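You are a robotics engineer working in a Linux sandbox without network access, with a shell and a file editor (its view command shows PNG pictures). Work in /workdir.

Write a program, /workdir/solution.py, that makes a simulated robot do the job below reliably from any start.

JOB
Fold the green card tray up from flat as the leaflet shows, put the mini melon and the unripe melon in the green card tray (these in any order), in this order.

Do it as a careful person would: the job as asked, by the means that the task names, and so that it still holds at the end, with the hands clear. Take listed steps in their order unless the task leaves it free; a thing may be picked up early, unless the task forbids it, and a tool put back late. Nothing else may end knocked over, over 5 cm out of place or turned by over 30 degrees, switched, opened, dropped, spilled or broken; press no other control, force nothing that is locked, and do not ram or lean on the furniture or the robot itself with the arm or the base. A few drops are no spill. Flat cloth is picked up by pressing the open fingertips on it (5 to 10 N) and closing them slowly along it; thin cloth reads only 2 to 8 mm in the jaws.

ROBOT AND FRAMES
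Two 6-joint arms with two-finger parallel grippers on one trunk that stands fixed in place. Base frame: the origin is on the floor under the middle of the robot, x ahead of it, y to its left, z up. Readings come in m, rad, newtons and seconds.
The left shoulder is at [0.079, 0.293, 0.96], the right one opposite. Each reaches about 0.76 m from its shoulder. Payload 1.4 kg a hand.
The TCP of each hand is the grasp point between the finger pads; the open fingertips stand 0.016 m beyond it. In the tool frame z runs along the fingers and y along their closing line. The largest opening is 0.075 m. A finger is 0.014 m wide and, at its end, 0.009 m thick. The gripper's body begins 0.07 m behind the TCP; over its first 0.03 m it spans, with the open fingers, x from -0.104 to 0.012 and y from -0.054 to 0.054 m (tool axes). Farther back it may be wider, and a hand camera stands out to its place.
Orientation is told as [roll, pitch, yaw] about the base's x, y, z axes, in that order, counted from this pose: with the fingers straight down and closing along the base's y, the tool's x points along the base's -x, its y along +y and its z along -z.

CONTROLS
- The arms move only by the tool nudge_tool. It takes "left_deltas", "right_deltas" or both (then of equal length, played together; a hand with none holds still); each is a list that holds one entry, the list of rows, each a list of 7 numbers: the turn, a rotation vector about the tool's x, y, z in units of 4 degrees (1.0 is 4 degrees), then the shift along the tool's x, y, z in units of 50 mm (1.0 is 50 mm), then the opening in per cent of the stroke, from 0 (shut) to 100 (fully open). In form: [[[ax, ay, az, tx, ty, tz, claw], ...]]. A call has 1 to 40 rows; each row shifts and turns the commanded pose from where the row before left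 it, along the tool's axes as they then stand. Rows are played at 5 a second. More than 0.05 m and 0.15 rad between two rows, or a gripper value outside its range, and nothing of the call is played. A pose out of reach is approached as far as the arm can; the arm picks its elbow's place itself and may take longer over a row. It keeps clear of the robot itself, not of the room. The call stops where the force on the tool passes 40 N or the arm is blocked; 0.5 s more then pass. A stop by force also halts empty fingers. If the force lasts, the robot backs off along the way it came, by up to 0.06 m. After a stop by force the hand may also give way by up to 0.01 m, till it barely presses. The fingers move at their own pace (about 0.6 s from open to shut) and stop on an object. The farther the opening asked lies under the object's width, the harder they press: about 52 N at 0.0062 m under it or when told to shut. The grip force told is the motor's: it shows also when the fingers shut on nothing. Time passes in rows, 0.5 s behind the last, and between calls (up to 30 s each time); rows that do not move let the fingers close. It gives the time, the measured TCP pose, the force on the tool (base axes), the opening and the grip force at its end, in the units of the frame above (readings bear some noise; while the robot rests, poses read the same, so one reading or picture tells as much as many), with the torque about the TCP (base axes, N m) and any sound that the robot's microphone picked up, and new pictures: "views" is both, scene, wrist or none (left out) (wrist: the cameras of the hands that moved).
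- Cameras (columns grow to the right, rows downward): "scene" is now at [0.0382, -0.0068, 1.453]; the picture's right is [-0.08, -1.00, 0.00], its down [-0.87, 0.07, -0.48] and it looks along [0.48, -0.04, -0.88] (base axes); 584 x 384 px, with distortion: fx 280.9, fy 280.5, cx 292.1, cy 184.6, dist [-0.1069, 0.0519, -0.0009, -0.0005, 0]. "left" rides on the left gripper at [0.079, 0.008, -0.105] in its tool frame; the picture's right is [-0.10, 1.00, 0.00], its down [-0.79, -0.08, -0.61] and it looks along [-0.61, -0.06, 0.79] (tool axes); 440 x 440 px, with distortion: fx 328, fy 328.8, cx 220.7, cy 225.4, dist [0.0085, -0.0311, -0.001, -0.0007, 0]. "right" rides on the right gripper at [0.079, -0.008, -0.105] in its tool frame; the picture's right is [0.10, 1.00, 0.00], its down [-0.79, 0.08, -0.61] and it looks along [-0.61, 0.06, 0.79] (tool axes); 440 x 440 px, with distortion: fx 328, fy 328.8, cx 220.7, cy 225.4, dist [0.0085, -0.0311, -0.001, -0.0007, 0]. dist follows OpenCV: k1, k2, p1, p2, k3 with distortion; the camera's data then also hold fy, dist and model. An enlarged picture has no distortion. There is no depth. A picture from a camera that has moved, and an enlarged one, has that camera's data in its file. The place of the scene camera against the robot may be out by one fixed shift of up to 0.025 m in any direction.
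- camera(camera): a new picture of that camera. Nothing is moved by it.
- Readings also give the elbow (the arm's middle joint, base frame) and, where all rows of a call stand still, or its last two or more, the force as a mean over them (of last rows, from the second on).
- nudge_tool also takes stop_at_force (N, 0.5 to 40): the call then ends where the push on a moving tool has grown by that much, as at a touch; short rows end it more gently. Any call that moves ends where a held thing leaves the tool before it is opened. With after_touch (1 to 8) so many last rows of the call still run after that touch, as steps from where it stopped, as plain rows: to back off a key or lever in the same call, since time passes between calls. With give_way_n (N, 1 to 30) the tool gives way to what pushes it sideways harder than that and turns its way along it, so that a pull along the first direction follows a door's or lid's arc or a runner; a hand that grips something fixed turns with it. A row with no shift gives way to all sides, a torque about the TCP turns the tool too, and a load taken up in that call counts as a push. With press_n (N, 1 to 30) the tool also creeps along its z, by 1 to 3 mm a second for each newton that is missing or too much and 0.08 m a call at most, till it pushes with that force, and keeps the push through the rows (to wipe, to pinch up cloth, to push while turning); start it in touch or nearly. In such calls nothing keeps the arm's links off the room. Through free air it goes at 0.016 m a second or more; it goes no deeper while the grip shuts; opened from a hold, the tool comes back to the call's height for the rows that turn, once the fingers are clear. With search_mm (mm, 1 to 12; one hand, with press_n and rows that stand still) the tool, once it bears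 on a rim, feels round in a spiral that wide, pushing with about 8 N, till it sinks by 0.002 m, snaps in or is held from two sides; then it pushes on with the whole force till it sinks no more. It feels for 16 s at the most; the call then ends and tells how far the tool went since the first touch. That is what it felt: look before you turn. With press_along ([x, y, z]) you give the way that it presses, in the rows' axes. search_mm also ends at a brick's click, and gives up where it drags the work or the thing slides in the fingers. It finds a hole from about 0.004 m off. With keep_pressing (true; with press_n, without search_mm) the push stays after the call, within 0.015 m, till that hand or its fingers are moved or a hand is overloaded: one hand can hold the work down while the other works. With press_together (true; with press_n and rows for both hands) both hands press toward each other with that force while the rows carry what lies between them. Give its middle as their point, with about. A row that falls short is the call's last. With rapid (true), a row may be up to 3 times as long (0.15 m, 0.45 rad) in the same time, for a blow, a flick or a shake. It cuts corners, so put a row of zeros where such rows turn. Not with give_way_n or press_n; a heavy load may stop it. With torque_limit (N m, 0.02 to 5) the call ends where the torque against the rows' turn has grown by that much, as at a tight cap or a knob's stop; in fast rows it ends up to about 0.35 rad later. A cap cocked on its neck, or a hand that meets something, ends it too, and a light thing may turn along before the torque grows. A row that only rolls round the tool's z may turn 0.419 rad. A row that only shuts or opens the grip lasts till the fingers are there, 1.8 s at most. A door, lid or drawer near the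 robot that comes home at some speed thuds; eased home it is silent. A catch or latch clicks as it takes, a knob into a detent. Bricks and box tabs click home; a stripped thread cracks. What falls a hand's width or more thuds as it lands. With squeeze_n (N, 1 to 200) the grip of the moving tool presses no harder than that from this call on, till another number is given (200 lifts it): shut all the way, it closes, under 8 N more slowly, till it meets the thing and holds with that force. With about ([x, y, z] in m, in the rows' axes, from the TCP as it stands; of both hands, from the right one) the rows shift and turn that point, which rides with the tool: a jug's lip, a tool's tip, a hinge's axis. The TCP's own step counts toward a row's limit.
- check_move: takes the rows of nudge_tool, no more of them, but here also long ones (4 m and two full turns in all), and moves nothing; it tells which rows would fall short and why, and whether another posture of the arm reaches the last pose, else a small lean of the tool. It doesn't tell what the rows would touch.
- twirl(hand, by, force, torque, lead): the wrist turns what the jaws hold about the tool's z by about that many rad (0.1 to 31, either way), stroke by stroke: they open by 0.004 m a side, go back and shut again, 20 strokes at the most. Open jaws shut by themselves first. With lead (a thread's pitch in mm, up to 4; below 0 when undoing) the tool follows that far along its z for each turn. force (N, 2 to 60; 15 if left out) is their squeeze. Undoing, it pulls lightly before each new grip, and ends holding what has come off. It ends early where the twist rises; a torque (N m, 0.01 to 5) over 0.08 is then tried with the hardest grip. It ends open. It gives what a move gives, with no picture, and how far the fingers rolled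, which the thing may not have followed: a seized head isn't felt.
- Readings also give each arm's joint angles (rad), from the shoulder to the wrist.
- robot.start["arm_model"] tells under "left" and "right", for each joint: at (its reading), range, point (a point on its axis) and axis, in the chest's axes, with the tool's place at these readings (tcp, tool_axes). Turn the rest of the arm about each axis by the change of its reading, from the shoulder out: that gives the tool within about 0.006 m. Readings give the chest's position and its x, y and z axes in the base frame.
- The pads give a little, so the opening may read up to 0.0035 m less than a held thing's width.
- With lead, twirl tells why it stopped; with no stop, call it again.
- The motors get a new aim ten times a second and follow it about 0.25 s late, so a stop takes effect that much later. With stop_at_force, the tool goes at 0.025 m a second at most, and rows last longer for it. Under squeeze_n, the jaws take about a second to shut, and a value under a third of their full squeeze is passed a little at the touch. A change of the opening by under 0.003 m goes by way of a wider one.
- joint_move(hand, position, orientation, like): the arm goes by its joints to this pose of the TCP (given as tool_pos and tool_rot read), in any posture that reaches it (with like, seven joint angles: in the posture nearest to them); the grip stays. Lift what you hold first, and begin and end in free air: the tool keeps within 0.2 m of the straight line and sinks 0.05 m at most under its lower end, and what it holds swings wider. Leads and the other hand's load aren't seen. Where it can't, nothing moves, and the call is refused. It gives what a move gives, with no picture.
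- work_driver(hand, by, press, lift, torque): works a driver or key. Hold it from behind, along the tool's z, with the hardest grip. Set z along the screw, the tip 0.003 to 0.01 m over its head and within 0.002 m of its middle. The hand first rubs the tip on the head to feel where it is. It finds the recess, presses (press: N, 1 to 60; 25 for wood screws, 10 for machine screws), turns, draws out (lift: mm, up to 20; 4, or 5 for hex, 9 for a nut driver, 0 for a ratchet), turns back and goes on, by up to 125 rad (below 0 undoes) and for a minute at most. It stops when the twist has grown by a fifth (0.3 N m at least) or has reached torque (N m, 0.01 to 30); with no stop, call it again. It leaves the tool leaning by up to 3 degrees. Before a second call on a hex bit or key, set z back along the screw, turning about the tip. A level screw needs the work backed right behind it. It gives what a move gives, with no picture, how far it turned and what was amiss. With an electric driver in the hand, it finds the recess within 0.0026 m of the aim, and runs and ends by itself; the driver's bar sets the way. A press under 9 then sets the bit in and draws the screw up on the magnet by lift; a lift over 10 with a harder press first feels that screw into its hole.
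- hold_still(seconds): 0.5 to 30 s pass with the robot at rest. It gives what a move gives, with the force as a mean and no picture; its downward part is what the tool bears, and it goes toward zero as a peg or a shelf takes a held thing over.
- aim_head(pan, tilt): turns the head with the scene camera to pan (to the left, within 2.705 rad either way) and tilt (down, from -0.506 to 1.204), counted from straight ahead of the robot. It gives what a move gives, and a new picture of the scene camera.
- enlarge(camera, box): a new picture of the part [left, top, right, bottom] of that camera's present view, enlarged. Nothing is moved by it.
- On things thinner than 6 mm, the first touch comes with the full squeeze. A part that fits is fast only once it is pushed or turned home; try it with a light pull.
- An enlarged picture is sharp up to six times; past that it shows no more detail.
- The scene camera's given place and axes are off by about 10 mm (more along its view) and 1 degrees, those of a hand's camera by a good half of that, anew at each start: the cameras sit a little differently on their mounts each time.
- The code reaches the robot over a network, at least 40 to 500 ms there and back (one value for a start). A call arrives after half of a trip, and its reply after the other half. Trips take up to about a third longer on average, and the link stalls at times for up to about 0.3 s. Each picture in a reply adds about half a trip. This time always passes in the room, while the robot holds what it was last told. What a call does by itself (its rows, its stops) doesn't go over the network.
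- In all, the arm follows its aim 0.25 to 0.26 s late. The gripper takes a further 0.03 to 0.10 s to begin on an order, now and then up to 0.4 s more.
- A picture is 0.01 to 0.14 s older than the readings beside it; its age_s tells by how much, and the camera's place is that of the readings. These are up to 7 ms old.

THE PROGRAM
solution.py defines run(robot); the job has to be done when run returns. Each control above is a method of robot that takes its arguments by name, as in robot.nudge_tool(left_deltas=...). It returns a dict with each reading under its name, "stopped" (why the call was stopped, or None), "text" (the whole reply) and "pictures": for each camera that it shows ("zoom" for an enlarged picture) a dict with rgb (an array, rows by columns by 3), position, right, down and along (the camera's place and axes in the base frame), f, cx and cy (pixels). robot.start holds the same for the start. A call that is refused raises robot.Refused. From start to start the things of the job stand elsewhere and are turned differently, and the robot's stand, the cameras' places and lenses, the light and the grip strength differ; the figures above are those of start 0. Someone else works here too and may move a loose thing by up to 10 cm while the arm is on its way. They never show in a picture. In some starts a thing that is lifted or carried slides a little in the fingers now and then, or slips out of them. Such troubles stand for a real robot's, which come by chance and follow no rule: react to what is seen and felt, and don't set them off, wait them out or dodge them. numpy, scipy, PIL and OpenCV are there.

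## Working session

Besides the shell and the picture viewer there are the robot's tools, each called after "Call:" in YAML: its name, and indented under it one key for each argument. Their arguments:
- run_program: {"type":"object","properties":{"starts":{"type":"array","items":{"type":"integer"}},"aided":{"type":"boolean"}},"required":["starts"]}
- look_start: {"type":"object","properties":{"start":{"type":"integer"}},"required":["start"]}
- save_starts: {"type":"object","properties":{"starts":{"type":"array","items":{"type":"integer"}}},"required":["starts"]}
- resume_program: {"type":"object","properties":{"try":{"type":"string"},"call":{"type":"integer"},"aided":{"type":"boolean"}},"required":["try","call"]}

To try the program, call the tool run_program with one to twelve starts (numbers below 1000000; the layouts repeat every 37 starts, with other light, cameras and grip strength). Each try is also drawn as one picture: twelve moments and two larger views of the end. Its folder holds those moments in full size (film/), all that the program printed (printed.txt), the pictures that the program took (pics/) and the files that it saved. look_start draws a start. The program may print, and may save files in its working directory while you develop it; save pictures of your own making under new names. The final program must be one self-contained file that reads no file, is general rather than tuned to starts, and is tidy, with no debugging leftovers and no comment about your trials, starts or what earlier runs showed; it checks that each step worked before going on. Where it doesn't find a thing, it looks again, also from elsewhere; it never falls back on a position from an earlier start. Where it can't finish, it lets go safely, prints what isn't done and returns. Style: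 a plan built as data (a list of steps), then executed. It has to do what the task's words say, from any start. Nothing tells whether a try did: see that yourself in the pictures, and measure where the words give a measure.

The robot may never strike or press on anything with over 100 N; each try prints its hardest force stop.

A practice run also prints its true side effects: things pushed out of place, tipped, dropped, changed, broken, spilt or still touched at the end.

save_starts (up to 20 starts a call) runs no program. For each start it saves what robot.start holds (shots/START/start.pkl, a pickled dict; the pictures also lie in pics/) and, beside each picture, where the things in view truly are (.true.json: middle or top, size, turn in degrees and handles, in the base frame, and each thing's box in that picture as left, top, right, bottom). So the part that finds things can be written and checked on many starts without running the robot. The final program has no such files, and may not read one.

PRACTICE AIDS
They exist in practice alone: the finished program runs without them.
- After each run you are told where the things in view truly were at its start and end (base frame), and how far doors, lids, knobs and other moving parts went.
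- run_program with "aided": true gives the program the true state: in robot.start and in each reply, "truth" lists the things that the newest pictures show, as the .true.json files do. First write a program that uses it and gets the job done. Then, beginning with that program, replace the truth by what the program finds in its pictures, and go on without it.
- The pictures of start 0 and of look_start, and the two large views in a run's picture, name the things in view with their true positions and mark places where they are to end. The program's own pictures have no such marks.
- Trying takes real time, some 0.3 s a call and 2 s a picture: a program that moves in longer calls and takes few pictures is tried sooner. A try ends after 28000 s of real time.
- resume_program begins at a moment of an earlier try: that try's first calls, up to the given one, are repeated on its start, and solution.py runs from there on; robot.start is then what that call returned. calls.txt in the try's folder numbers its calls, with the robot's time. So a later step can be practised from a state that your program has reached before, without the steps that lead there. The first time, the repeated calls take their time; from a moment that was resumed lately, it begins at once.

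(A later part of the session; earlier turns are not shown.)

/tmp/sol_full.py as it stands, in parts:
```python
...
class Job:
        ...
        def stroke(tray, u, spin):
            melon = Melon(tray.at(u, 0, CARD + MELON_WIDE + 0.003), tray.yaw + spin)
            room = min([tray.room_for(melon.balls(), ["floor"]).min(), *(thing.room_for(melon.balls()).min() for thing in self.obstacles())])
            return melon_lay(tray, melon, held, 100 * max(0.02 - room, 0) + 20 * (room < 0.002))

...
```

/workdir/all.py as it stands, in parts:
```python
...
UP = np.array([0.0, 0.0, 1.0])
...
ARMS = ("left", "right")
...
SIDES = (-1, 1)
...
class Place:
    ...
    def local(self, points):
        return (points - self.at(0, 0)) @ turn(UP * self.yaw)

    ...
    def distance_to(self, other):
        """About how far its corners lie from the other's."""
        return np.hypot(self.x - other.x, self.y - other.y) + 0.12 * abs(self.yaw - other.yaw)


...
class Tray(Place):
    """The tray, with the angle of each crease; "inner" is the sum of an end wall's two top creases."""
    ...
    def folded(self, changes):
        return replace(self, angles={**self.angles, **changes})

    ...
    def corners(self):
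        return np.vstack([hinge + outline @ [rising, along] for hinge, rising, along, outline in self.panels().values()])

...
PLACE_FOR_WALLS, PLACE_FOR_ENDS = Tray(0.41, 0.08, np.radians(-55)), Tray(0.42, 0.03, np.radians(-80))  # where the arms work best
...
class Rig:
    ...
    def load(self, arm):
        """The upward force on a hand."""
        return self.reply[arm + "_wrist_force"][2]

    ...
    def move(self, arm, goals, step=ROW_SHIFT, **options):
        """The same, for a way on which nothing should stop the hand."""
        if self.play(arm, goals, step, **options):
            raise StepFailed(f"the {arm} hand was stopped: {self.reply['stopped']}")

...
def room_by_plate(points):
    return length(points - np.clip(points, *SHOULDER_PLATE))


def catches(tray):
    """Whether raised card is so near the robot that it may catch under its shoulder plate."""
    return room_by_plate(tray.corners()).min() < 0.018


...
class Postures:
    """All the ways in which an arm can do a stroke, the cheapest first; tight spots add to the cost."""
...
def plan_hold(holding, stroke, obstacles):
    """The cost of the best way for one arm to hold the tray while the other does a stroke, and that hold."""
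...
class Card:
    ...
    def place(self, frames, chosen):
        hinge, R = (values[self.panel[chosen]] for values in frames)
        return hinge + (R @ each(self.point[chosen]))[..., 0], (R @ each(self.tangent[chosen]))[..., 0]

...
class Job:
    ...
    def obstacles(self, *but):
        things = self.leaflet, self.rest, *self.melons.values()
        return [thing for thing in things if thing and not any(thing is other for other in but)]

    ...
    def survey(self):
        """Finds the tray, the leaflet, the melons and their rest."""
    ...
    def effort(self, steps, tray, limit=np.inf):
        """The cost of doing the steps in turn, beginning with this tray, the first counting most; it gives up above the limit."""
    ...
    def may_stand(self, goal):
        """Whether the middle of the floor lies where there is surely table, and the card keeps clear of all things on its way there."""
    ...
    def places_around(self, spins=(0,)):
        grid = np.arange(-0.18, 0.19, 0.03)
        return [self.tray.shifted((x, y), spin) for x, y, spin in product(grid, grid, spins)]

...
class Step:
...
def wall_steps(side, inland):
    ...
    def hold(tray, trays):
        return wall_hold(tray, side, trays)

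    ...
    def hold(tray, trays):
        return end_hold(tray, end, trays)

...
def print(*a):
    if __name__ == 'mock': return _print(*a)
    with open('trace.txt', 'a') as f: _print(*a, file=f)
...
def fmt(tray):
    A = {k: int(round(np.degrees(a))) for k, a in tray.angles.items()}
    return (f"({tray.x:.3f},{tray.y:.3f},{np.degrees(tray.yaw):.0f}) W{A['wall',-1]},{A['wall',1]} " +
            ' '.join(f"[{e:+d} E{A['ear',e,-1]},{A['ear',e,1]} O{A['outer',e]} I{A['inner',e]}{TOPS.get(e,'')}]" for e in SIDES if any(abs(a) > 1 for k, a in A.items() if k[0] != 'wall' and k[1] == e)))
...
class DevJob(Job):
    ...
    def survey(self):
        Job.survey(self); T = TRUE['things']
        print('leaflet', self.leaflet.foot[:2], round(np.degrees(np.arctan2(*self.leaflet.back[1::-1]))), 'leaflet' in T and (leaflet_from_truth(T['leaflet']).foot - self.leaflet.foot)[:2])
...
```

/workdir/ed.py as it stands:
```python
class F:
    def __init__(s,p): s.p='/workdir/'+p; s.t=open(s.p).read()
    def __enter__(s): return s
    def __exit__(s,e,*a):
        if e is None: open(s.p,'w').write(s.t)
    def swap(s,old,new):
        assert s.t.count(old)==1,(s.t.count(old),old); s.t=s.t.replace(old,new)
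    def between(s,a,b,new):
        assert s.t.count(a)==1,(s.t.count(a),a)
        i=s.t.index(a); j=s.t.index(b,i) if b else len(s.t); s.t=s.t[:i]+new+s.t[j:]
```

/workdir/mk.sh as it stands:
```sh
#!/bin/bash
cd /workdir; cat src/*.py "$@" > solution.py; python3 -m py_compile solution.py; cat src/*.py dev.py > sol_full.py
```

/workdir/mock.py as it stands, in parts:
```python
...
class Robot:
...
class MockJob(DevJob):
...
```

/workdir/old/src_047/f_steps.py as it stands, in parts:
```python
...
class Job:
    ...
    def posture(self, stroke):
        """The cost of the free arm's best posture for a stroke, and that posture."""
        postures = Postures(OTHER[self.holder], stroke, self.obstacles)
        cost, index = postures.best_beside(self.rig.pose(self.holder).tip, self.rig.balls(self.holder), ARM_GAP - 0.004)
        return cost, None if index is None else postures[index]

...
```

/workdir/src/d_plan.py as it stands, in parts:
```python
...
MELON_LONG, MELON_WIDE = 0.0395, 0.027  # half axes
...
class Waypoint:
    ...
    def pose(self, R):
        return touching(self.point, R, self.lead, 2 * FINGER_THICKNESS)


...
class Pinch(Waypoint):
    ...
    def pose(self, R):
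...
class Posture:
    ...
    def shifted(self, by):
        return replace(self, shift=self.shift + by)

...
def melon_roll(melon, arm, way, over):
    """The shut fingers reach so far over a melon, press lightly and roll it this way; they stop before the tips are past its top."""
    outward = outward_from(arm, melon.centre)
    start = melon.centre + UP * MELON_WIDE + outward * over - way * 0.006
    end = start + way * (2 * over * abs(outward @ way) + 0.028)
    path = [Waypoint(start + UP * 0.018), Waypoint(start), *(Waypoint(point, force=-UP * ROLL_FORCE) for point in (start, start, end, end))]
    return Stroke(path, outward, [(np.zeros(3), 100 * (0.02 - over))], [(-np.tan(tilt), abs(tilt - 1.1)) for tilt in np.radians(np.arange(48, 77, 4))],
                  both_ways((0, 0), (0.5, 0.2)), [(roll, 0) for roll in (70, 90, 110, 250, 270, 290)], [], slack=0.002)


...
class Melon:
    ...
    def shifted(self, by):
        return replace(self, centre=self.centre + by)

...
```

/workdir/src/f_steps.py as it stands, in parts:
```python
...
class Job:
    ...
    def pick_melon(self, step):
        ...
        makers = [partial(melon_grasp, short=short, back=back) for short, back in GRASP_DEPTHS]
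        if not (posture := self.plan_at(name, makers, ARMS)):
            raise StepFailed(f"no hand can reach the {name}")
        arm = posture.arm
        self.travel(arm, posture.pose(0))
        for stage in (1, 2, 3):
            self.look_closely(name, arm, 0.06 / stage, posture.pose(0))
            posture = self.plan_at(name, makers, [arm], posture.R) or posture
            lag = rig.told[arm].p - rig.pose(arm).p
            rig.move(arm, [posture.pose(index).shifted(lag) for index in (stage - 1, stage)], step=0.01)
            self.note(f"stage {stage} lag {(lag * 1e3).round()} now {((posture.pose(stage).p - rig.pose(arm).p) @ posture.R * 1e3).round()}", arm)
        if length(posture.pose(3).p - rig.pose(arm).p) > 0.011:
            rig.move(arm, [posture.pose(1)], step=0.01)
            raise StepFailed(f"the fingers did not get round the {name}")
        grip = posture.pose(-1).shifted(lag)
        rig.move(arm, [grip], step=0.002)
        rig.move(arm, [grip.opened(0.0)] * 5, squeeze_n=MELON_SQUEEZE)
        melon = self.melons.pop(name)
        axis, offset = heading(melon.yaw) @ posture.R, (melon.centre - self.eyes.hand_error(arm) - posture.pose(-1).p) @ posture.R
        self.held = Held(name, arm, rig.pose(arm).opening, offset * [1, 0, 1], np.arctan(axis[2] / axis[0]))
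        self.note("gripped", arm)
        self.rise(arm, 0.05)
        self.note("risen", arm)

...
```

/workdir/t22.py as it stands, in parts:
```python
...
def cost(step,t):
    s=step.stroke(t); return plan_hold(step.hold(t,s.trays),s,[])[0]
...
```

```bash
cd /workdir; grep -n "def find_melons" -B45 -A50 src/e_see.py
```

```text
316-    for _ in range(3):
317-        before = fitted.numbers()
318-        for group in groups:
319-            fitted = scan_creases(fitted, group, moved(found))
320-        if np.abs(fitted.numbers() - before).max() < 0.1:
321-            break
322-        fitted, found = refine(replace(tray, angles=fitted.angles), doubt(creases), views, errors, reaches)
323-    fitted, found = refine(fitted, doubt(creases), views, found, (0.006, 0.004, 0.003))
324-    return Sighting(fitted, moved(found), *np.transpose([agreement(fitted, [view]) for view in moved(found)]))
325-
326-
327-def find_leaflet(views):
328-    """The leaflet: paper and green drawings, with neither just beside or below them."""
329-    grid = np.array(list(product(np.arange(-0.255, 0.26, 0.03), np.arange(-0.045, 0.33, 0.03))))
330-    inside = (np.abs(grid[:, 0]) < 0.21) & (grid[:, 1] > 0)
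331-    points = np.column_stack([np.where(grid[:, 1] > 0, 0.588, 1) * grid[:, 1], grid[:, 0], 0.809 * np.maximum(grid[:, 1], 0)])
332-    maps = []
333-    for view in views:
334-        greenness, warmth, brightness = np.moveaxis(view.ratios, -1, 0)
335-        table = (greenness < 0) & (warmth > 1.5 * WARM)
336-        paper = (warmth < WARM / 2) & (brightness > np.median(brightness[table]) - 0.1)
337-        drawn = cv2.dilate(np.uint8((greenness > GREEN) & (cv2.blur(np.float32(paper), (31, 31)) > 0.15)), np.ones((5, 5))) > 0
338-        maps.append((view, np.float32(np.where(drawn, 1.5, 0.5 * paper * ~view.robot - table))))
339-    (x, y, yaw), _ = best_placing(points, np.where(inside, 1.0, -1.0), maps, (0.55, 0.1, 0), (0.35, 0.55, 1.6))
340-    return Leaflet(np.array([x, y, TABLE]), heading(yaw))
341-
342-
343-def fruit_map(view):
344-    greenness, warmth, _ = np.moveaxis(view.ratios, -1, 0)
345-    return cv2.morphologyEx(np.float32(greenness + warmth > 0.75), cv2.MORPH_OPEN, np.ones((3, 3)))
346-
347-
348-def unripe_map(view, fruit):
349-    """The part of the fruit that is the unripe melon: all that its green patches span, for its stripes and ends are yellow."""
350-    size = 2 * int(0.15 * np.sqrt(fruit.sum())) + 1
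351-    green = (cv2.blur((view.ratios[..., 0] + 0.08) * fruit, (size, size)) > 0) & (fruit > 0)
352-    count, blobs = cv2.connectedComponents(np.uint8(fruit))
353-    spanned = np.zeros(fruit.shape, np.uint8)
354-    for blob in (blobs == label for label in range(1, count)):
355-        if green[blob].mean() > 0.08:
356-            hull = cv2.fillConvexPoly(np.zeros_like(spanned), cv2.convexHull(cv2.findNonZero(np.uint8(green & blob))), 1)
357-            spanned |= blob if hull[blob].mean() > 0.8 else hull
358-    return spanned > 0
359-
360-
361:def find_melons(view):
362-    """The melons that a view shows, by name, each with the share of its outline that is seen."""
363-    fruit = fruit_map(view)
364-    green = unripe_map(view, fruit)
365-    blind = np.pad(view.robot[6:-6, 6:-6], 6, constant_values=True)
366-    found = {}
367-    for name, kind, glow in zip(MELONS, (~green, green), (0.0, -1.2)):
368-        outlines, _ = cv2.findContours(np.uint8(kind & (fruit > 0)), cv2.RETR_EXTERNAL, cv2.CHAIN_APPROX_NONE)
369-        hidden = blind | (cv2.dilate(fruit * ~kind, np.ones((5, 5))) > 0)
370-        rims = [outline[~hidden[outline[:, 0, 1], outline[:, 0, 0]], 0] for outline in sorted(outlines, key=cv2.contourArea)[-3:]]
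371-        sights = [fit_melon(view, rim, glow) for rim in rims if len(rim) > 16]
372-        if sights := [(melon, share) for melon, share in sights if share > 0.45 and (np.abs(melon.centre - [0.55, 0, MELON_HEIGHT]) < [0.5, 0.7, 0.045]).all()]:
373-            found[name] = max(sights, key=lambda sight: sight[1] * view.project(sight[0].centre)[1])
374-    return found
375-
376-
377-def fit_melon(view, rim, glow):
378-    """The lying melon whose outline runs through the rim's pixels; by its colour it looks about glow pixels larger than it is."""
379-    middle, radius = cv2.minEnclosingCircle(np.float32(rim))
380-    distance = 0.034 * view.f / radius
381-    rays = unit(view.rays(rim[::len(rim) // 100 + 1].astype(float)))
382-    height_doubt = 0.002 + np.hypot(view.doubt[2], view.doubt[3] * distance)
383-
384-    def misfits(x):
385-        balls = Melon(x[:3], x[3]).balls(9)
386-        return (length(np.cross(balls[:, :3] - view.position, rays[:, None])) - balls[:, 3]).min(1) * view.f / distance - x[4]
387-
388-    def costs(x):
389-        noise = 0.5 + 0.001 * view.f / distance
390-        robust = np.arctan(misfits(x) / noise) * np.sqrt(40 / len(rays))
391-        return [*robust, (x[2] - MELON_HEIGHT) / height_doubt, (x[4] - glow) / np.hypot(0.6, 0.025 * radius)]
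392-
393-    centre = view.position + unit(view.rays(np.array(middle))) * distance
394-    best = min((least_squares(costs, [*centre, yaw, glow], x_scale=[0.01, 0.01, 0.01, 0.5, 1], max_nfev=30) for yaw in (0, 1, 2)),
395-               key=lambda fit: fit.cost)
396-    scale = view.project(best.x[:3])[1]
397-    return Melon(best.x[:3], best.x[3]), (np.abs(misfits(best.x)) < 1 + 0.002 * scale).mean() * min(len(rim) / (6 * MELON_WIDE * scale), 1)
398-
399-
400-class Play:
401-    """How far a hand truly is from its readings (shift and turn), learnt as if its joints and its base were each a little off."""
402-    scatter = np.repeat([0.003, 0.014], 3)
403-
404-    def __init__(self, arm):
405-        self.arm, self.knowledge, self.evidence = arm, np.diag(np.repeat([0.01, 0.04, 0.007], 3) ** -2.0), np.zeros(9)
406-
407-    def slopes(self, q):
408-        pose, points, directions = chain(self.arm, q)
409-        return np.hstack([np.hstack([np.cross(directions, pose.p - points), directions]).T, np.eye(6, 3)])
410-
411-    def error(self, q):
```

```bash
cd /workdir; python3 - <<'E'
from ed import F
with F('src/d_plan.py') as f:
    f.swap('''    start = melon.centre + UP * MELON_WIDE + outward * over - way * 0.006
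    end = start + way * (2 * over * abs(outward @ way) + 0.028)
''','''    lengthwise = abs(outward @ way)
    start = melon.centre + UP * MELON_WIDE + outward * over - way * (0.027 - 0.021 * lengthwise)
    end = start + way * (0.058 + (2 * over - 0.03) * lengthwise)
''')
with F('src/f_steps.py') as f:
    f.swap('''            lag = rig.told[arm].p - rig.pose(arm).p
            rig.move(arm, [posture.pose(index).shifted(lag) for index in (stage - 1, stage)], step=0.01)
''','''            lag, free = rig.told[arm].p - rig.pose(arm).p, rig.load(arm)
            rig.move(arm, [posture.pose(index).shifted(lag) for index in (stage - 1, stage)], step=0.01)
''')
    f.swap('''        grip = posture.pose(-1).shifted(lag)
        rig.move(arm, [grip], step=0.002)
''','''        if rig.load(arm) > free + 4:
            lag = lag + UP * 0.008
            rig.move(arm, [posture.pose(3).shifted(lag)])
        grip = posture.pose(-1).shifted(lag)
        rig.move(arm, [grip], step=0.002)
''')
E
pkill -f "sh -c for n"; pkill -f mock.py; cat m1.out; ./mk.sh dev.py; timeout 500 python3 mock.py 14 13
```

```text
32 (0.462,0.202,-105) 684s cpu 291 costs 1 3 3 4 1 3 2 3 0 0 0 0 0 1 to (0.402,0.112,-105)  ; to (0.402,0.082,-105) 
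1 (0.430,0.161,-91)  699s cpu 271 costs 1 4 2 3 2 2 1 3 1 0 1 1 0 0 to (0.460,0.131,-91) W ; to (0.370,0.101,-81) W
13 (0.297,0.147,-58)  164s cpu 55 costs 2 2 inf inf inf inf inf inf to (0.267,0.087,-58) W ; ! lift the near long wall: the arms cannot reach that part of the tray ; Stopped: could not lift the near long wall. Not done: raise the long walls; turn the ears in; close the right end; close the left end; bring the tray 
14 (0.303,0.242,-56)  824s cpu 156 costs 2 2 2 4 2 2 1 2 0 0 0 0 0 0 to (0.363,0.122,-56) W ; to (0.363,0.122,-66) W ; to (0.423,0.122,-66) W ; to (0.363,0.122,-76) W ; MOCK roll u 753.0 ; MOCK roll u 776.0
13 (0.297,0.147,-58)  164s cpu 53 costs 2 2 inf inf inf inf inf inf to (0.267,0.087,-58) W ; ! lift the near long wall: the arms cannot reach that part of the tray ; Stopped: could not lift the near long wall. Not done: raise the long walls; turn the ears in; close the right end; close the left end; bring the tray 
```

```bash
cd /workdir; timeout 500 python3 mock.py 13 -v | cut -c1-200 | head -40; cat t21.py | head -40
```

```text
13 (0.297,0.147,-58)  164s cpu 59 costs 2 2 inf inf inf inf inf inf    melons m [ 0.548 -0.157  0.772] u [ 0.553 -0.058  0.772]
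leaflet [0.411 0.27 ] 45 False
== #14 28s lift the far long wall
   aim r  
   aim l  
   hold [ 85. -26.] posture l at [ 80. 132.   0.] z(0.13,0.10) x179
   at edge 0 dz -2 True l [ 80. 141.   0.] F[0. 0. 0.] w0.0
   lifted l [ 80. 119.  42.] F[0. 0. 0.] w0.0
   SEE l (0.297,0.147,-58) W0,18  
== #31 drag to (0.267,0.087,-58) W
   aim l  
   SEE l (0.267,0.087,-58) W0,18  
== #43 89s fold the far long wall
   aim r  
   aim l  
   hold [ 85. -26.] posture l at [ 35. 130.   2.] z(0.36,-0.22) x-145
   pushed l [35. 62. 47.] F[0. 0. 0.] w0.0
   pushed -1 l [35. 34. 17.] F[0. 0. 0.] w0.0
   SEE l (0.267,0.087,-58) W0,86 [-1 E0,-12 O0 I0(t0)] [+1 E0,-12 O0 I0(t0)] 
== #67 137s lift the near long wall
Trouble in trying to lift the near long wall: the arms cannot reach that part of the tray
   SEE l (0.267,0.087,-58) W0,86 [-1 E0,-12 O0 I0(t0)] [+1 E0,-12 O0 I0(t0)] 
== #75 151s lift the near long wall
Trouble in trying to lift the near long wall: the arms cannot reach that part of the tray
   SEE l (0.267,0.087,-58) W0,86 [-1 E0,-12 O0 I0(t0)] [+1 E0,-12 O0 I0(t0)] 
== #77 153s lift the near long wall
Trouble in trying to lift the near long wall: the arms cannot reach that part of the tray
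   SEE l (0.267,0.087,-58) W0,86 [-1 E0,-12 O0 I0(t0)] [+1 E0,-12 O0 I0(t0)] 
== #79 155s lift the near long wall
Trouble in trying to lift the near long wall: the arms cannot reach that part of the tray
   SEE l (0.267,0.087,-58) W0,86 [-1 E0,-12 O0 I0(t0)] [+1 E0,-12 O0 I0(t0)] 
== #81 157s lift the near long wall
Trouble in trying to lift the near long wall: the arms cannot reach that part of the tray
   SEE l (0.267,0.087,-58) W0,86 [-1 E0,-12 O0 I0(t0)] [+1 E0,-12 O0 I0(t0)] 
== #83 160s lift the near long wall
Trouble in trying to lift the near long wall: the arms cannot reach that part of the tray
   SEE l (0.267,0.087,-58) W0,86 [-1 E0,-12 O0 I0(t0)] [+1 E0,-12 O0 I0(t0)] 
Stopped: could not lift the near long wall. Not done: raise the long walls; turn the ears in; close the right end; close the left end; bring the tray within reach; put the melons in the tray.

import re,glob,numpy as np
rows=[]
for f in sorted(glob.glob('runs/05[0-9]*/trace.txt')):
    for st in open(f).read().split('== '):
        m=re.match(r'#(\d+) \d+s (fold|crease) the (near|far)',st)
        p=re.search(r'posture (\w) at \[([^]]*)\] z\(([^,]*),([^)]*)\) x(\S+)',st)
        if not(m and p): continue
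        s=1 if m[3]=='far' else -1
        P=re.findall(r'pushed (-\d )?\w \[([^]]*)\] F\[([^]]*)\] w\S+ \S+ W(-?\d+),(-?\d+)',st); see=re.search(r'SEE \w \S+ W(-?\d+),(-?\d+)',st)
        roll=(float(p[5])-90*s)%360; roll=min(roll,360-roll)
        g=lambda t:[round(float(x)) for x in t.split()]
        rows.append((round(roll),f[5:8]+f[14:-10],m[3][0],p[1],f'back{-s*float(p[4]):+.2f} side{abs(float(p[3])):.2f}',*[f"{x[0]}v{g(x[1])[1]*s} h{g(x[1])[2]} F{g(x[2])[1]*s},{g(x[2])[2]} W{x[3+(s>0)]}" for x in P],'|',see[1+(s>0)] if see else ''))
for r in sorted(rows): print(*r)
```

View /workdir/shots/13/pics/000_scene.png

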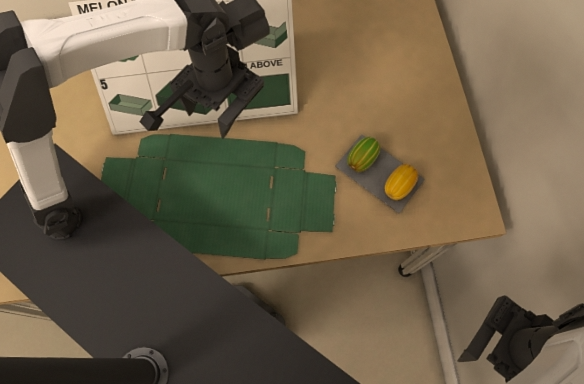

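```bash
cd /workdir; python3 tr.py 051 50 | head -24 | cut -c1-220; cat > t31.py <<'E'
import sys; sys.argv=['mock.py']; exec(open('mock.py').read().split("if __name__")[0])
R=Robot(13); job=MockJob(R); job.survey()
(lift_near, fold_near), (lift_far, fold_far) = (wall_steps(side, job.inland) for side in SIDES)
job.tray=Tray(0.267,0.087,np.radians(-58)).folded({('wall',1):np.radians(86),('ear',1,1):-.2,('ear',-1,1):-.2})
print('catch now', catches(job.tray), job.support.reshape(-1,2).round(2).tolist())
places = sorted(job.places_around(np.radians(np.arange(-70, 71, 10))), key=lambda place: place.distance_to(PLACE_FOR_WALLS) + 0.5 * place.distance_to(job.tray))
ok=[p for p in places if job.may_stand(p)]
print(len(ok))
for p in ok[:60]:
    rising=p.folded({('wall',-1):np.radians(50)})
    print(fmt(p)[:19], catches(rising), round(job.effort([lift_near],p)**.5,1), round(job.effort([fold_near[0]],p.folded({('wall',-1):.3}))**.5,1))
E
python3 t31.py
```

```text
--- 50
survey (.307,.146,-58) W0,-2 share .92 11mm scene [-12 0 11 -7 -13 -1] mounts {'l': [-3.0, 4.0, 11.0], 'r': [-.0, 2.0, 5.0]}; melons m [.552 -.158 .782] off [4 -1 10] 1 u [.563 -.057 .771] off [10 1 -1] -3; leaflet [.419
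#23 31s lift far W; hold [46 -13] l at [51 129 -5] z(-.13,.10) x-179; at edge 2 dz 1 True l [52 136 2] F[-2 4 6] w.0; lifted l [52 116 41] F[-0 9 -2] w.0 (.298,.147,-58) W0,37 ; SEE l (.307,.145,-58) W3,13
#44 drag to (.277,.055,-58) W; SEE l (.279,.078,-60) W4,12 [+1 E0,-2] s.92W off 11mm W-+4
#61 169s fold far W; hold [83 -27] l at [36 127 -3] z(.36,-.22) x-145; pushed l [32 30 31] F[-2 5 11] w.0 (.266,.082,-58) W0,139 [-1 E0,-8] [+1 E0,-8]; pushed -1 l [32 24 22] F[-3 4 19] w.0 (.266,.083,-58) W0,152 [-1 E0,
#89 drag to (.304,.200,-48) W; SEE l (.308,.201,-46) W2,93 [-1 E0,-35] [+1 E-2,-34] s.93W off 10mm
#106 280s lift near W; hold [-46 25] r at [42 -134 2] z(-.25,-.10) x179; at edge 7 dz 3 True r [44 -135 7] F[-1 -4 -2] w.0; lifted r [42 -77 58] F[-1 -5 1] w.0 (.307,.207,-42) W0,92 [-1 E0,-33] [+1 E0,-33]; SEE r (.317,.
#129 345s lift near W; hold [-47 23] r at [42 -133 1] z(-.25,-.10) x179; at edge 6 dz 2 True r [44 -136 7] F[0 -9 0] w.0; lifted r [43 -77 57] F[-0 -4 0] w.0 (.316,.212,-38) W0,92 [-1 E0,-33] [+1 E0,-17]; SEE r (.326,.21
#145 drag to (.386,.121,-38) W; aim l E++-10; SEE l (.383,.131,-36) W2,93 [-1 E1,-33] [+1 E0,-32] s.83W off 12mm E++-7
#161 453s lift near W; aim l E++-5; aim r E++-5; hold [85 9] r at [41 -127 1] z(.13,-.10) x1; at edge 6 dz 4 True r [40 -130 10] F[-1 -8 -1] w.3; lifted r [40 -106 56] F[-1 -14 2] w.3 (.372,.133,-37) W53,93 [-1 E0,-32] [
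#196 drag to (.412,-.020,-56) ; SEE l (.422,-.007,-54) W24,93 [-1 E1,-33] [+1 E2,-26] s.88W off 10mm
#209 drag to (.422,-.037,-54) ; SEE l (.429,-.024,-53) W24,93 [-1 E1,-33] [+1 E1,-26] s.85W off 9mm
#222 618s fold near W; hold [-89 26] r at [32 -132 8] z(-.36,.22) x150; pushed r [33 -42 34] F[3 -7 10] w.0 (.421,-.023,-53) W140,93 [-1 E-9,-32] [+1 E-9,-25]; pushed -2 r [33 -38 26] F[4 -8 17] w.0 (.421,-.023,-53) W147
#247 drag to (.369,.068,-83) W; aim r E+-+18; SEE r (.369,.061,-84) W86,94 [-1 E-15,-33] [+1 E2,-26 O-2 I-1(t0)] s.74W off 10mm E+-+17
#264 751s turn in near ear of left end; aim r E+-+16; aim l E+-+15; hold [42 -1] l at [-169 -93 29] z(.17,-.00) x-15; pushed l [-87 -60 47] F[-0 3 -0] w.1 (.357,.059,-82) W80,92 [-1 E143,-32] [+1 E-12,-25]; SEE l (.365,.
#283 drag to (.335,.030,-82) W; aim l E+-+10; SEE l (.355,.023,-80) W80,95 [-1 E86,-33] [+1 E-3,-26 O-3 I-1(t0)] s.54W off 24mm W--8 E+-+10
#302 drag to (.325,.053,-80) W; aim l s.89W off 10mm E+-+11; SEE l (.331,.050,-79) W80,93 [-1 E87,-33] [+1 E-2,-26 O-2 I-1(t0)] s.82W off 9mm W--8 E+-+10
#317 870s turn in far ear of left end; aim r W--8 E+-+10; aim l W--8 E+-+10; hold [80 -2] l at [-162 90 31] z(.00,.00) x-15; pushed l [-84 45 46] F[-4 -3 1] w.1 (.322,.053,-79) W88,82 [-1 E85,163] [+1 E-12,-25]; SEE l (.
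#337 922s turn in near ear of right end; aim l W--8 E+-+11; aim r W--8 E+-+12; hold [-40 -1] r at [166 -82 33] z(-.17,-.00) x-164; pushed r [84 -63 50] F[0 4 -1] w.0 (.322,.054,-79) W77,82 [-1 E85,97] [+1 E150,-25]; SEE 
#360 975s turn in far ear of right end; hold [-43 -1] r at [159 90 28] z(-.16,-.17) x179; pushed r [82 51 52] F[3 -6 1] w.0 (.323,.053,-79) W77,79 [-1 E85,97] [+1 E89,160]; SEE r (.328,.053,-79) W80,82 [-1 E87,97] [+1 E8
#382 1039s straighten near W; hold [-43 -1] r at [91 -90 51] z(-.37,.00) x180; pushed r [91 -81 55] F[-1 -4 0] w.1 (.324,.053,-79) W92,84 [-1 E85,97] [+1 E89,96]; SEE r (.332,.055,-79) W88,85 [-1 E86,97] [+1 E90,96]
#393 1055s lift flap of right end; hold [-45 -5] r at [251 -5 -2] z(.10,-.00) x-90; at edge 5 dz -12 True r [255 -4 -11] F[6 -0 5] w.0; lifted r [220 -2 65] F[-0 1 -2] w.0 (.325,.053,-79) W89,84 [-1 E85,97] [+1 E89,96]; 
#411 1082s lift flap of right end; hold [-45 -5] r at [251 -5 -2] z(.10,.00) x-90; at edge 4 dz -12 True r [255 -3 -11] F[6 1 3] w.2; lifted r [229 -3 66] F[3 1 -1] w.2 (.325,.053,-79) W89,84 [+1 E89,96 O23 I25(t13)]; SE
#428 1110s lift flap of right end; hold [-45 -5] r at [250 -5 -2] z(.10,.00) x-90; at edge 3 dz -12 True r [256 -4 -11] F[6 -4 5] w.0; lifted r [227 -4 65] F[2 -1 -2] w.0 (.326,.052,-79) W89,84 [+1 E89,96 O30 I18(t10)]; 
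   melons m [ 0.548 -0.157  0.772] u [ 0.553 -0.058  0.772]
leaflet [0.411 0.27 ] 45 False
catch now False [[0.5899999737739563, -0.05999999865889549], [0.550000011920929, 0.12999999523162842], [0.38999998569488525, 0.3199999928474426], [0.27000001072883606, 0.4099999964237213], [0.2199999988079071, 0.4000000059604645], [0.10999999940395355, 0.33000001311302185], [0.10000000149011612, 0.23999999463558197], [0.10000000149011612, 0.20999999344348907], [0.11999999731779099, 0.18000000715255737], [0.25, -0.019999999552965164], [0.27000001072883606, -0.05999999865889549], [0.30000001192092896, -0.07000000029802322], [0.5199999809265137, -0.1899999976158142], [0.550000011920929, -0.20000000298023224], [0.5799999833106995, -0.1899999976158142], [0.5899999737739563, -0.1599999964237213]]
64
(0.267,0.087,-58) W True 7.0 7.0
(0.327,0.087,-68) W True 7.0 7.0
(0.297,0.087,-68) W True 7.0 7.0
(0.267,0.057,-58) W True 7.0 7.0
(0.267,0.087,-48) W True 7.0 7.0
(0.267,0.117,-58) W True 7.0 7.0
(0.297,0.147,-58) W True 7.0 7.0
(0.297,0.057,-68) W True 7.0 7.0
(0.297,0.117,-68) W True 7.0 7.0
(0.267,0.087,-68) W True 7.0 7.0
(0.267,0.057,-48) W True 7.0 7.0
(0.267,0.117,-48) W True 7.0 7.0
(0.327,0.057,-78) W False 7.0 7.0
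(0.267,0.147,-58) W True 7.0 7.0
(0.237,0.087,-58) W True 7.0 7.0
(0.297,0.087,-78) W True 7.0 7.0
(0.267,0.057,-68) W True 7.0 7.0
(0.357,0.027,-78) W False 7.0 7.0
(0.267,0.117,-68) W True 7.0 7.0
(0.237,0.057,-58) W True 7.0 7.0
(0.297,0.177,-58) W True 7.0 7.0
(0.237,0.117,-58) W True 7.0 7.0
(0.297,0.057,-78) W True 7.0 7.0
(0.327,0.027,-78) W False 7.0 7.0
(0.267,0.087,-78) W True 7.0 7.0
(0.267,0.147,-48) W True 7.0 7.0
(0.267,0.177,-58) W True 7.0 7.0
(0.237,0.147,-58) W True 7.0 7.0
(0.267,0.147,-68) W True 7.0 7.0
(0.237,0.087,-68) W True 7.0 7.0
(0.267,0.117,-78) W True 7.0 7.0
(0.237,0.117,-68) W True 7.0 7.0
(0.267,0.177,-48) W True 7.0 7.0
(0.207,0.117,-58) W True 7.0 7.0
(0.237,0.177,-58) W True 7.0 7.0
(0.267,0.177,-68) W True 7.0 7.0
(0.237,0.147,-68) W True 7.0 7.0
(0.297,0.207,-48) W True 7.0 7.0
(0.267,0.207,-58) W True 7.0 7.0
(0.207,0.147,-58) W True 7.0 7.0
(0.237,0.117,-78) W True 7.0 7.0
(0.267,0.207,-48) W True 7.0 7.0
(0.237,0.207,-58) W True 7.0 7.0
(0.237,0.177,-68) W True 7.0 7.0
(0.207,0.177,-58) W True 7.0 7.0
(0.237,0.147,-78) W True 7.0 7.0
(0.207,0.147,-68) W True 7.0 7.0
(0.267,0.237,-48) W True 7.0 7.0
(0.207,0.207,-58) W True 7.0 7.0
(0.237,0.207,-68) W True 7.0 7.0
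(0.237,0.237,-58) W True 7.0 7.0
(0.207,0.177,-68) W True 7.0 7.0
(0.207,0.237,-58) W True 7.0 7.0
(0.207,0.207,-68) W True 7.0 7.0
(0.207,0.177,-78) W True 7.0 7.0
(0.267,0.267,-48) W True 7.0 7.0
(0.237,0.267,-58) W True 7.0 7.0
(0.207,0.237,-68) W True 7.0 7.0
(0.207,0.207,-78) W True 7.0 7.0
(0.207,0.267,-58) W True 7.0 7.0
```

```bash
cd /workdir; cat > t31.py <<'E'
import sys; sys.argv=['mock.py']; exec(open('mock.py').read().split("if __name__")[0])
R=Robot(13); job=MockJob(R); job.survey()
(lift_near, fold_near), (lift_far, fold_far) = (wall_steps(side, job.inland) for side in SIDES)
for x,y,a in [(0.357,0.027,-78),(0.327,0.057,-78),(0.345,0.056,-73),(0.33,0.087,-68),(0.345,0.07,-68),(0.372,0.0,-78),(0.36,0.04,-73)]:
    t=Tray(x,y,np.radians(a)).folded({('wall',1):np.radians(86),('ear',1,1):-.2,('ear',-1,1):-.2})
    job.tray=Tray(0.267,0.087,np.radians(-58),t.angles)
    out=[]
    for st,tt in ((lift_near,t),(fold_near[0],t.folded({('wall',-1):.3}))):
        s=st.stroke(tt); c,h=plan_hold(st.hold(tt,s.trays),s,job.obstacles())
        out+= [round(c,1), h and (h.arm, (tt.local(h.path[0].point+h.shift)*1e3).round()[:2]), [(a,len(P),P.cost[:1].round(1), P and (tt.local(P.path[0].point+P.shift[0])*1e3).round()[:1]) for a in ARMS if (P:=Postures(a,s,job.obstacles()))]]
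    print(x,y,a,job.may_stand(t),round(room_by_plate(t.folded({('wall',-1):np.radians(50)}).corners()).min(),3),*out)
E
python3 t31.py
```

```text
   melons m [ 0.548 -0.157  0.772] u [ 0.553 -0.058  0.772]
leaflet [0.411 0.27 ] 45 False
0.357 0.027 -78 True 0.057 11.1 ('left', array([-45.,  26.])) [('left', 20, array([2.4]), array([80.])), ('right', 4, array([3.6]), array([80.]))] 9.8 ('left', array([-45.,  26.])) [('left', 12, array([2.5]), array([70.])), ('right', 13, array([3.7]), array([100.]))]
0.327 0.057 -78 True 0.028 inf None [] inf None []
0.345 0.056 -73 False 0.034 11.8 ('left', array([-45.,  26.])) [('left', 14, array([3.3]), array([80.])), ('right', 2, array([4.3]), array([80.]))] 9.5 ('left', array([-45.,  26.])) [('left', 11, array([2.4]), array([100.])), ('right', 10, array([3.4]), array([100.]))]
0.33 0.087 -68 False 0.01 12.3 ('left', array([-45.,  26.])) [('left', 10, array([4.]), array([80.])), ('right', 3, array([4.9]), array([80.]))] 9.4 ('left', array([-45.,  26.])) [('left', 12, array([2.5]), array([100.])), ('right', 10, array([3.3]), array([100.]))]
0.345 0.07 -68 False 0.025 9.8 ('left', array([-45.,  26.])) [('left', 25, array([3.3]), array([80.])), ('right', 9, array([3.8]), array([80.]))] 7.7 ('left', array([-45.,  26.])) [('left', 26, array([1.3]), array([100.])), ('right', 23, array([1.5]), array([100.]))]
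0.372 0.0 -78 False 0.072 9.2 ('left', array([-45.,  26.])) [('left', 44, array([1.4]), array([80.])), ('right', 24, array([2.1]), array([80.]))] 7.8 ('left', array([-45.,  26.])) [('left', 33, array([1.3]), array([70.])), ('right', 38, array([1.7]), array([100.]))]
0.36 0.04 -73 False 0.049 9.7 ('left', array([-45.,  26.])) [('left', 32, array([2.7]), array([80.])), ('right', 12, array([3.4]), array([80.]))] 7.6 ('left', array([-45.,  26.])) [('left', 30, array([1.2]), array([100.])), ('right', 30, array([1.6]), array([100.]))]
```

Call:
run_program:
  starts: [74,75,79,80,88,39,46,47,59,64,69,72]
  aided: true

```text
start 74: the program ran to its end; ended at 1404 s after 655 calls; force stops 0; side effects: none; picture: runs/054_start74/film.png
truly, at the start (base frame, m): green card tray middle [0.282, 0.058, 0.741], turned -44.0 degrees; mini melon middle [0.764, -0.124, 0.772], turned 106.0 degrees; green card tray inside top [0.285, 0.061, 0.743], turned -44.0 degrees; unripe melon middle [0.668, -0.149, 0.772], turned -74.0 degrees; green card tray front wall middle [0.212, -0.014, 0.741], turned to 0.0 degrees (shut 90.0, open 0.0); green card tray back wall middle [0.352, 0.131, 0.741], turned to 0.0 degrees (shut 90.0, open 0.0); green card tray left outer wall middle [0.171, 0.166, 0.741], turned to 0.0 degrees (shut 90.0, open 0.0); green card tray left wall top middle [0.146, 0.19, 0.741], turned to 0.0 degrees (shut 90.0, open 0.0); green card tray left back ear middle [0.242, 0.235, 0.741], turned to 0.0 degrees (shut 90.0, open 0.0); green card tray right outer wall middle [0.394, -0.049, 0.741], turned to 0.0 degrees (shut 90.0, open 0.0); green card tray left inner wall middle [0.121, 0.214, 0.741], turned to 0.0 degrees (shut 90.0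, open 0.0); green card tray right front ear middle [0.322, -0.118, 0.741], turned to 0.0 degrees (shut 90.0, open 0.0); green card tray right back ear middle [0.46, 0.025, 0.741], turned to 0.0 degrees (shut 90.0, open 0.0); green card tray right wall top middle [0.419, -0.073, 0.741], turned to 0.0 degrees (shut 90.0, open 0.0); green card tray right inner wall middle [0.443, -0.097, 0.741], turned to 0.0 degrees (shut 90.0, open 0.0)
truly, at the end (base frame, m): green card tray middle [0.403, 0.019, 0.741], turned -95.0 degrees; mini melon middle [0.414, 0.06, 0.77], turned 82.0 degrees; green card tray inside top [0.407, 0.018, 0.743], turned -95.0 degrees; unripe melon middle [0.386, -0.035, 0.77], turned -139.0 degrees; green card tray right wall top middle [0.393, -0.101, 0.805], turned to 86.3 degrees (shut 90.0, open 0.0); green card tray right front ear middle [0.353, -0.098, 0.774], turned to 89.6 degrees (shut 90.0, open 0.0); green card tray right outer wall middle [0.393, -0.104, 0.773], turned to 89.5 degrees (shut 90.0, open 0.0); green card tray right inner wall middle [0.393, -0.097, 0.774], turned to 93.0 degrees (shut 90.0, open 0.0); leaflet middle [0.587, 0.349, 0.873], turned -35.0 degrees; green card tray left wall top middle [0.413, 0.139, 0.805], turned to 88.6 degrees (shut 90.0, open 0.0); green card tray left front ear middle [0.373, 0.142, 0.774], turned to 89.6 degrees (shut 90.0, open 0.0); green card tray left outer wall middle [0.413, 0.142, 0.773], turned to 89.5 degrees (shut 90.0, open 0.0); green card tray left inner wall middle [0.413, 0.135, 0.774], turned to 90.8 degrees (shut 90.0, open 0.0); green card tray front wall middle [0.332, 0.025, 0.773], turned to 86.2 degrees (shut 90.0, open 0.0)
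truly, parts that move: green card tray front wall turns from 90 (shut) to 0 (open) degrees: 0 at the start, 0 to 141.4 on the way, 86.2 at the end; green card tray back wall turns from 90 (shut) to 0 (open) degrees: 0 at the start, 0 to 151.2 on the way, 86.3 at the end; green card tray left outer wall turns from 90 (shut) to 0 (open) degrees: 0 at the start, -0.3 to 90.7 on the way, 89.5 at the end; green card tray left wall top turns from 90 (shut) to 0 (open) degrees: 0 at the start, 0 to 97.9 on the way, 88.6 at the end; green card tray left back ear turns from 90 (shut) to 0 (open) degrees: 0 at the start, -45.6 to 162.6 on the way, 89.6 at the end; green card tray right outer wall turns from 90 (shut) to 0 (open) degrees: 0 at the start, 0 to 90.4 on the way, 89.5 at the end; green card tray left inner wall turns from 90 (shut) to 0 (open) degrees: 0 at the start, -0.4 to 109.8 on the way, 90.8 at the end; green card tray right front ear turns from 90 (shut) to 0 (open) degrees: 0 at the start, -8.2 to 168 on the way, 89.6 at the end

start 75: the program ran to its end; ended at 610 s after 272 calls; force stops 0; side effects: none; picture: runs/054_start75/film.png
truly, at the start (base frame, m): green card tray middle [0.43, 0.161, 0.741], turned -91.0 degrees; mini melon middle [0.648, -0.127, 0.772], turned 127.0 degrees; green card tray inside top [0.434, 0.161, 0.743], turned -91.0 degrees; unripe melon middle [0.568, -0.185, 0.772], turned -53.0 degrees; green card tray right inner wall middle [0.426, -0.063, 0.741], turned to 0.0 degrees (shut 90.0, open 0.0); green card tray right front ear middle [0.328, 0.012, 0.741], turned to 0.0 degrees (shut 90.0, open 0.0); green card tray front wall middle [0.329, 0.163, 0.741], turned to 0.0 degrees (shut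 90.0, open 0.0); green card tray right wall top middle [0.426, -0.028, 0.741], turned to 0.0 degrees (shut 90.0, open 0.0); green card tray right outer wall middle [0.427, 0.007, 0.741], turned to 0.0 degrees (shut 90.0, open 0.0); green card tray left front ear middle [0.334, 0.314, 0.741], turned to 0.0 degrees (shut 90.0, open 0.0); green card tray right back ear middle [0.526, 0.009, 0.741], turned to 0.0 degrees (shut 90.0, open 0.0); green card tray left outer wall middle [0.433, 0.316, 0.741], turned to 0.0 degrees (shut 90.0, open 0.0); green card tray back wall middle [0.531, 0.16, 0.741], turned to 0.0 degrees (shut 90.0, open 0.0); green card tray left wall top middle [0.434, 0.351, 0.741], turned to 0.0 degrees (shut 90.0, open 0.0); melon rest middle [0.608, -0.156, 0.744], turned 127.0 degrees; green card tray left inner wall middle [0.434, 0.386, 0.741], turned to 0.0 degrees (shut 90.0, open 0.0)
truly, at the end (base frame, m): green card tray middle [0.457, 0.118, 0.741], turned -89.0 degrees; mini melon middle [0.648, -0.127, 0.772], turned 127.0 degrees; green card tray inside top [0.461, 0.118, 0.743], turned -89.0 degrees; unripe melon middle [0.568, -0.185, 0.772], turned -53.0 degrees; green card tray left front ear middle [0.354, 0.266, 0.742], turned to 0.0 degrees (shut 90.0, open 0.0); green card tray left inner wall middle [0.452, 0.342, 0.742], turned to -0.0 degrees (shut 90.0, open 0.0); green card tray left wall top middle [0.453, 0.307, 0.742], turned to -0.1 degrees (shut 90.0, open 0.0); green card tray left outer wall middle [0.453, 0.272, 0.742], turned to 0.3 degrees (shut 90.0, open 0.0); green card tray right inner wall middle [0.461, -0.107, 0.742], turned to -0.0 degrees (shut 90.0, open 0.0); green card tray right wall top middle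 [0.461, -0.072, 0.742], turned to -0.0 degrees (shut 90.0, open 0.0); green card tray right front ear middle [0.361, -0.036, 0.742], turned to 0.0 degrees (shut 90.0, open 0.0); green card tray left back ear middle [0.552, 0.271, 0.749], turned to -0.0 degrees (shut 90.0, open 0.0); green card tray right outer wall middle [0.46, -0.037, 0.742], turned to 0.1 degrees (shut 90.0, open 0.0)
truly, parts that move: green card tray right inner wall turns from 90 (shut) to 0 (open) degrees: 0 at the start, 0 to 0 on the way, -0 at the end; green card tray right front ear turns from 90 (shut) to 0 (open) degrees: 0 at the start, 0 to 0.1 on the way, 0 at the end; green card tray front wall turns from 90 (shut) to 0 (open) degrees: 0 at the start, 0 to 2.3 on the way, 0.1 at the end; green card tray right wall top turns from 90 (shut) to 0 (open) degrees: 0 at the start, 0 to 0 on the way, -0 at the end; green card tray right outer wall turns from 90 (shut) to 0 (open) degrees: 0 at the start, 0 to 0.4 on the way, 0.1 at the end; green card tray left front ear turns from 90 (shut) to 0 (open) degrees: 0 at the start, 0 to 0 on the way, 0 at the end; green card tray right back ear turns from 90 (shut) to 0 (open) degrees: 0 at the start, 0 to 0 on the way, -0 at the end; green card tray left outer wall turns from 90 (shut) to 0 (open) degrees: 0 at the start, 0 to 0.4 on the way, 0.3 at the end

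start 79: the program ran to its end; ended at 1173 s after 585 calls; force stops 0; side effects: none; picture: runs/054_start79/film.png
truly, at the start (base frame, m): green card tray middle [0.314, 0.112, 0.741], turned -33.0 degrees; mini melon middle [0.726, -0.048, 0.772], turned 124.0 degrees; green card tray inside top [0.316, 0.116, 0.743], turned -33.0 degrees; unripe melon middle [0.643, -0.102, 0.772], turned -56.0 degrees; green card tray back wall middle [0.369, 0.197, 0.741], turned to 0.0 degrees (shut 90.0, open 0.0); green card tray left outer wall middle [0.184, 0.196, 0.741], turned to 0.0 degrees (shut 90.0, open 0.0); green card tray left back ear middle [0.241, 0.277, 0.741], turned to 0.0 degrees (shut 90.0, open 0.0); green card tray front wall middle [0.26, 0.028, 0.741], turned to 0.0 degrees (shut 90.0, open 0.0); green card tray left wall top middle [0.155, 0.215, 0.741], turned to 0.0 degrees (shut 90.0, open 0.0); green card tray left front ear middle [0.133, 0.111, 0.741], turned to 0.0 degrees (shut 90.0, open 0.0); green card tray left inner wall middle [0.126, 0.234, 0.741], turned to 0.0 degrees (shut 90.0, open 0.0); green card tray right outer wall middle [0.444, 0.028, 0.741], turned to 0.0 degrees (shut 90.0, open 0.0); green card tray right back ear middle [0.495, 0.114, 0.741], turned to 0.0 degrees (shut 90.0, open 0.0); green card tray right front ear middle [0.387, -0.053, 0.741], turned to 0.0 degrees (shut 90.0, open 0.0); green card tray right wall top middle [0.474, 0.009, 0.741], turned to 0.0 degrees (shut 90.0, open 0.0); leaflet middle [0.592, 0.311, 0.873], turned -25.0 degrees
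truly, at the end (base frame, m): green card tray middle [0.429, 0.034, 0.741], turned -65.0 degrees; mini melon middle [0.446, -0.01, 0.77], turned -65.0 degrees; green card tray inside top [0.432, 0.036, 0.743], turned -65.0 degrees; unripe melon middle [0.398, 0.08, 0.77], turned 0.0 degrees; green card tray right wall top middle [0.48, -0.075, 0.804], turned to 93.3 degrees (shut 90.0, open 0.0); green card tray left wall top middle [0.377, 0.143, 0.805], turned to 88.4 degrees (shut 90.0, open 0.0); leaflet middle [0.596, 0.318, 0.873], turned -26.0 degrees; green card tray right outer wall middle [0.482, -0.078, 0.773], turned to 89.6 degrees (shut 90.0, open 0.0); green card tray right inner wall middle [0.479, -0.071, 0.773], turned to 86.1 degrees (shut 90.0, open 0.0); green card tray left back ear middle [0.413, 0.16, 0.774], turned to 89.6 degrees (shut 90.0, open 0.0); green card tray left outer wall middle [0.376, 0.146, 0.773], turned to 89.6 degrees (shut 90.0, open 0.0); green card tray left inner wall middle [0.379, 0.139, 0.774], turned to 90.9 degrees (shut 90.0, open 0.0); green card tray right back ear middle [0.516, -0.057, 0.774], turned to 89.6 degrees (shut 90.0, open 0.0); green card tray front wall middle [0.367, 0.004, 0.773], turned to 90.6 degrees (shut 90.0, open 0.0)
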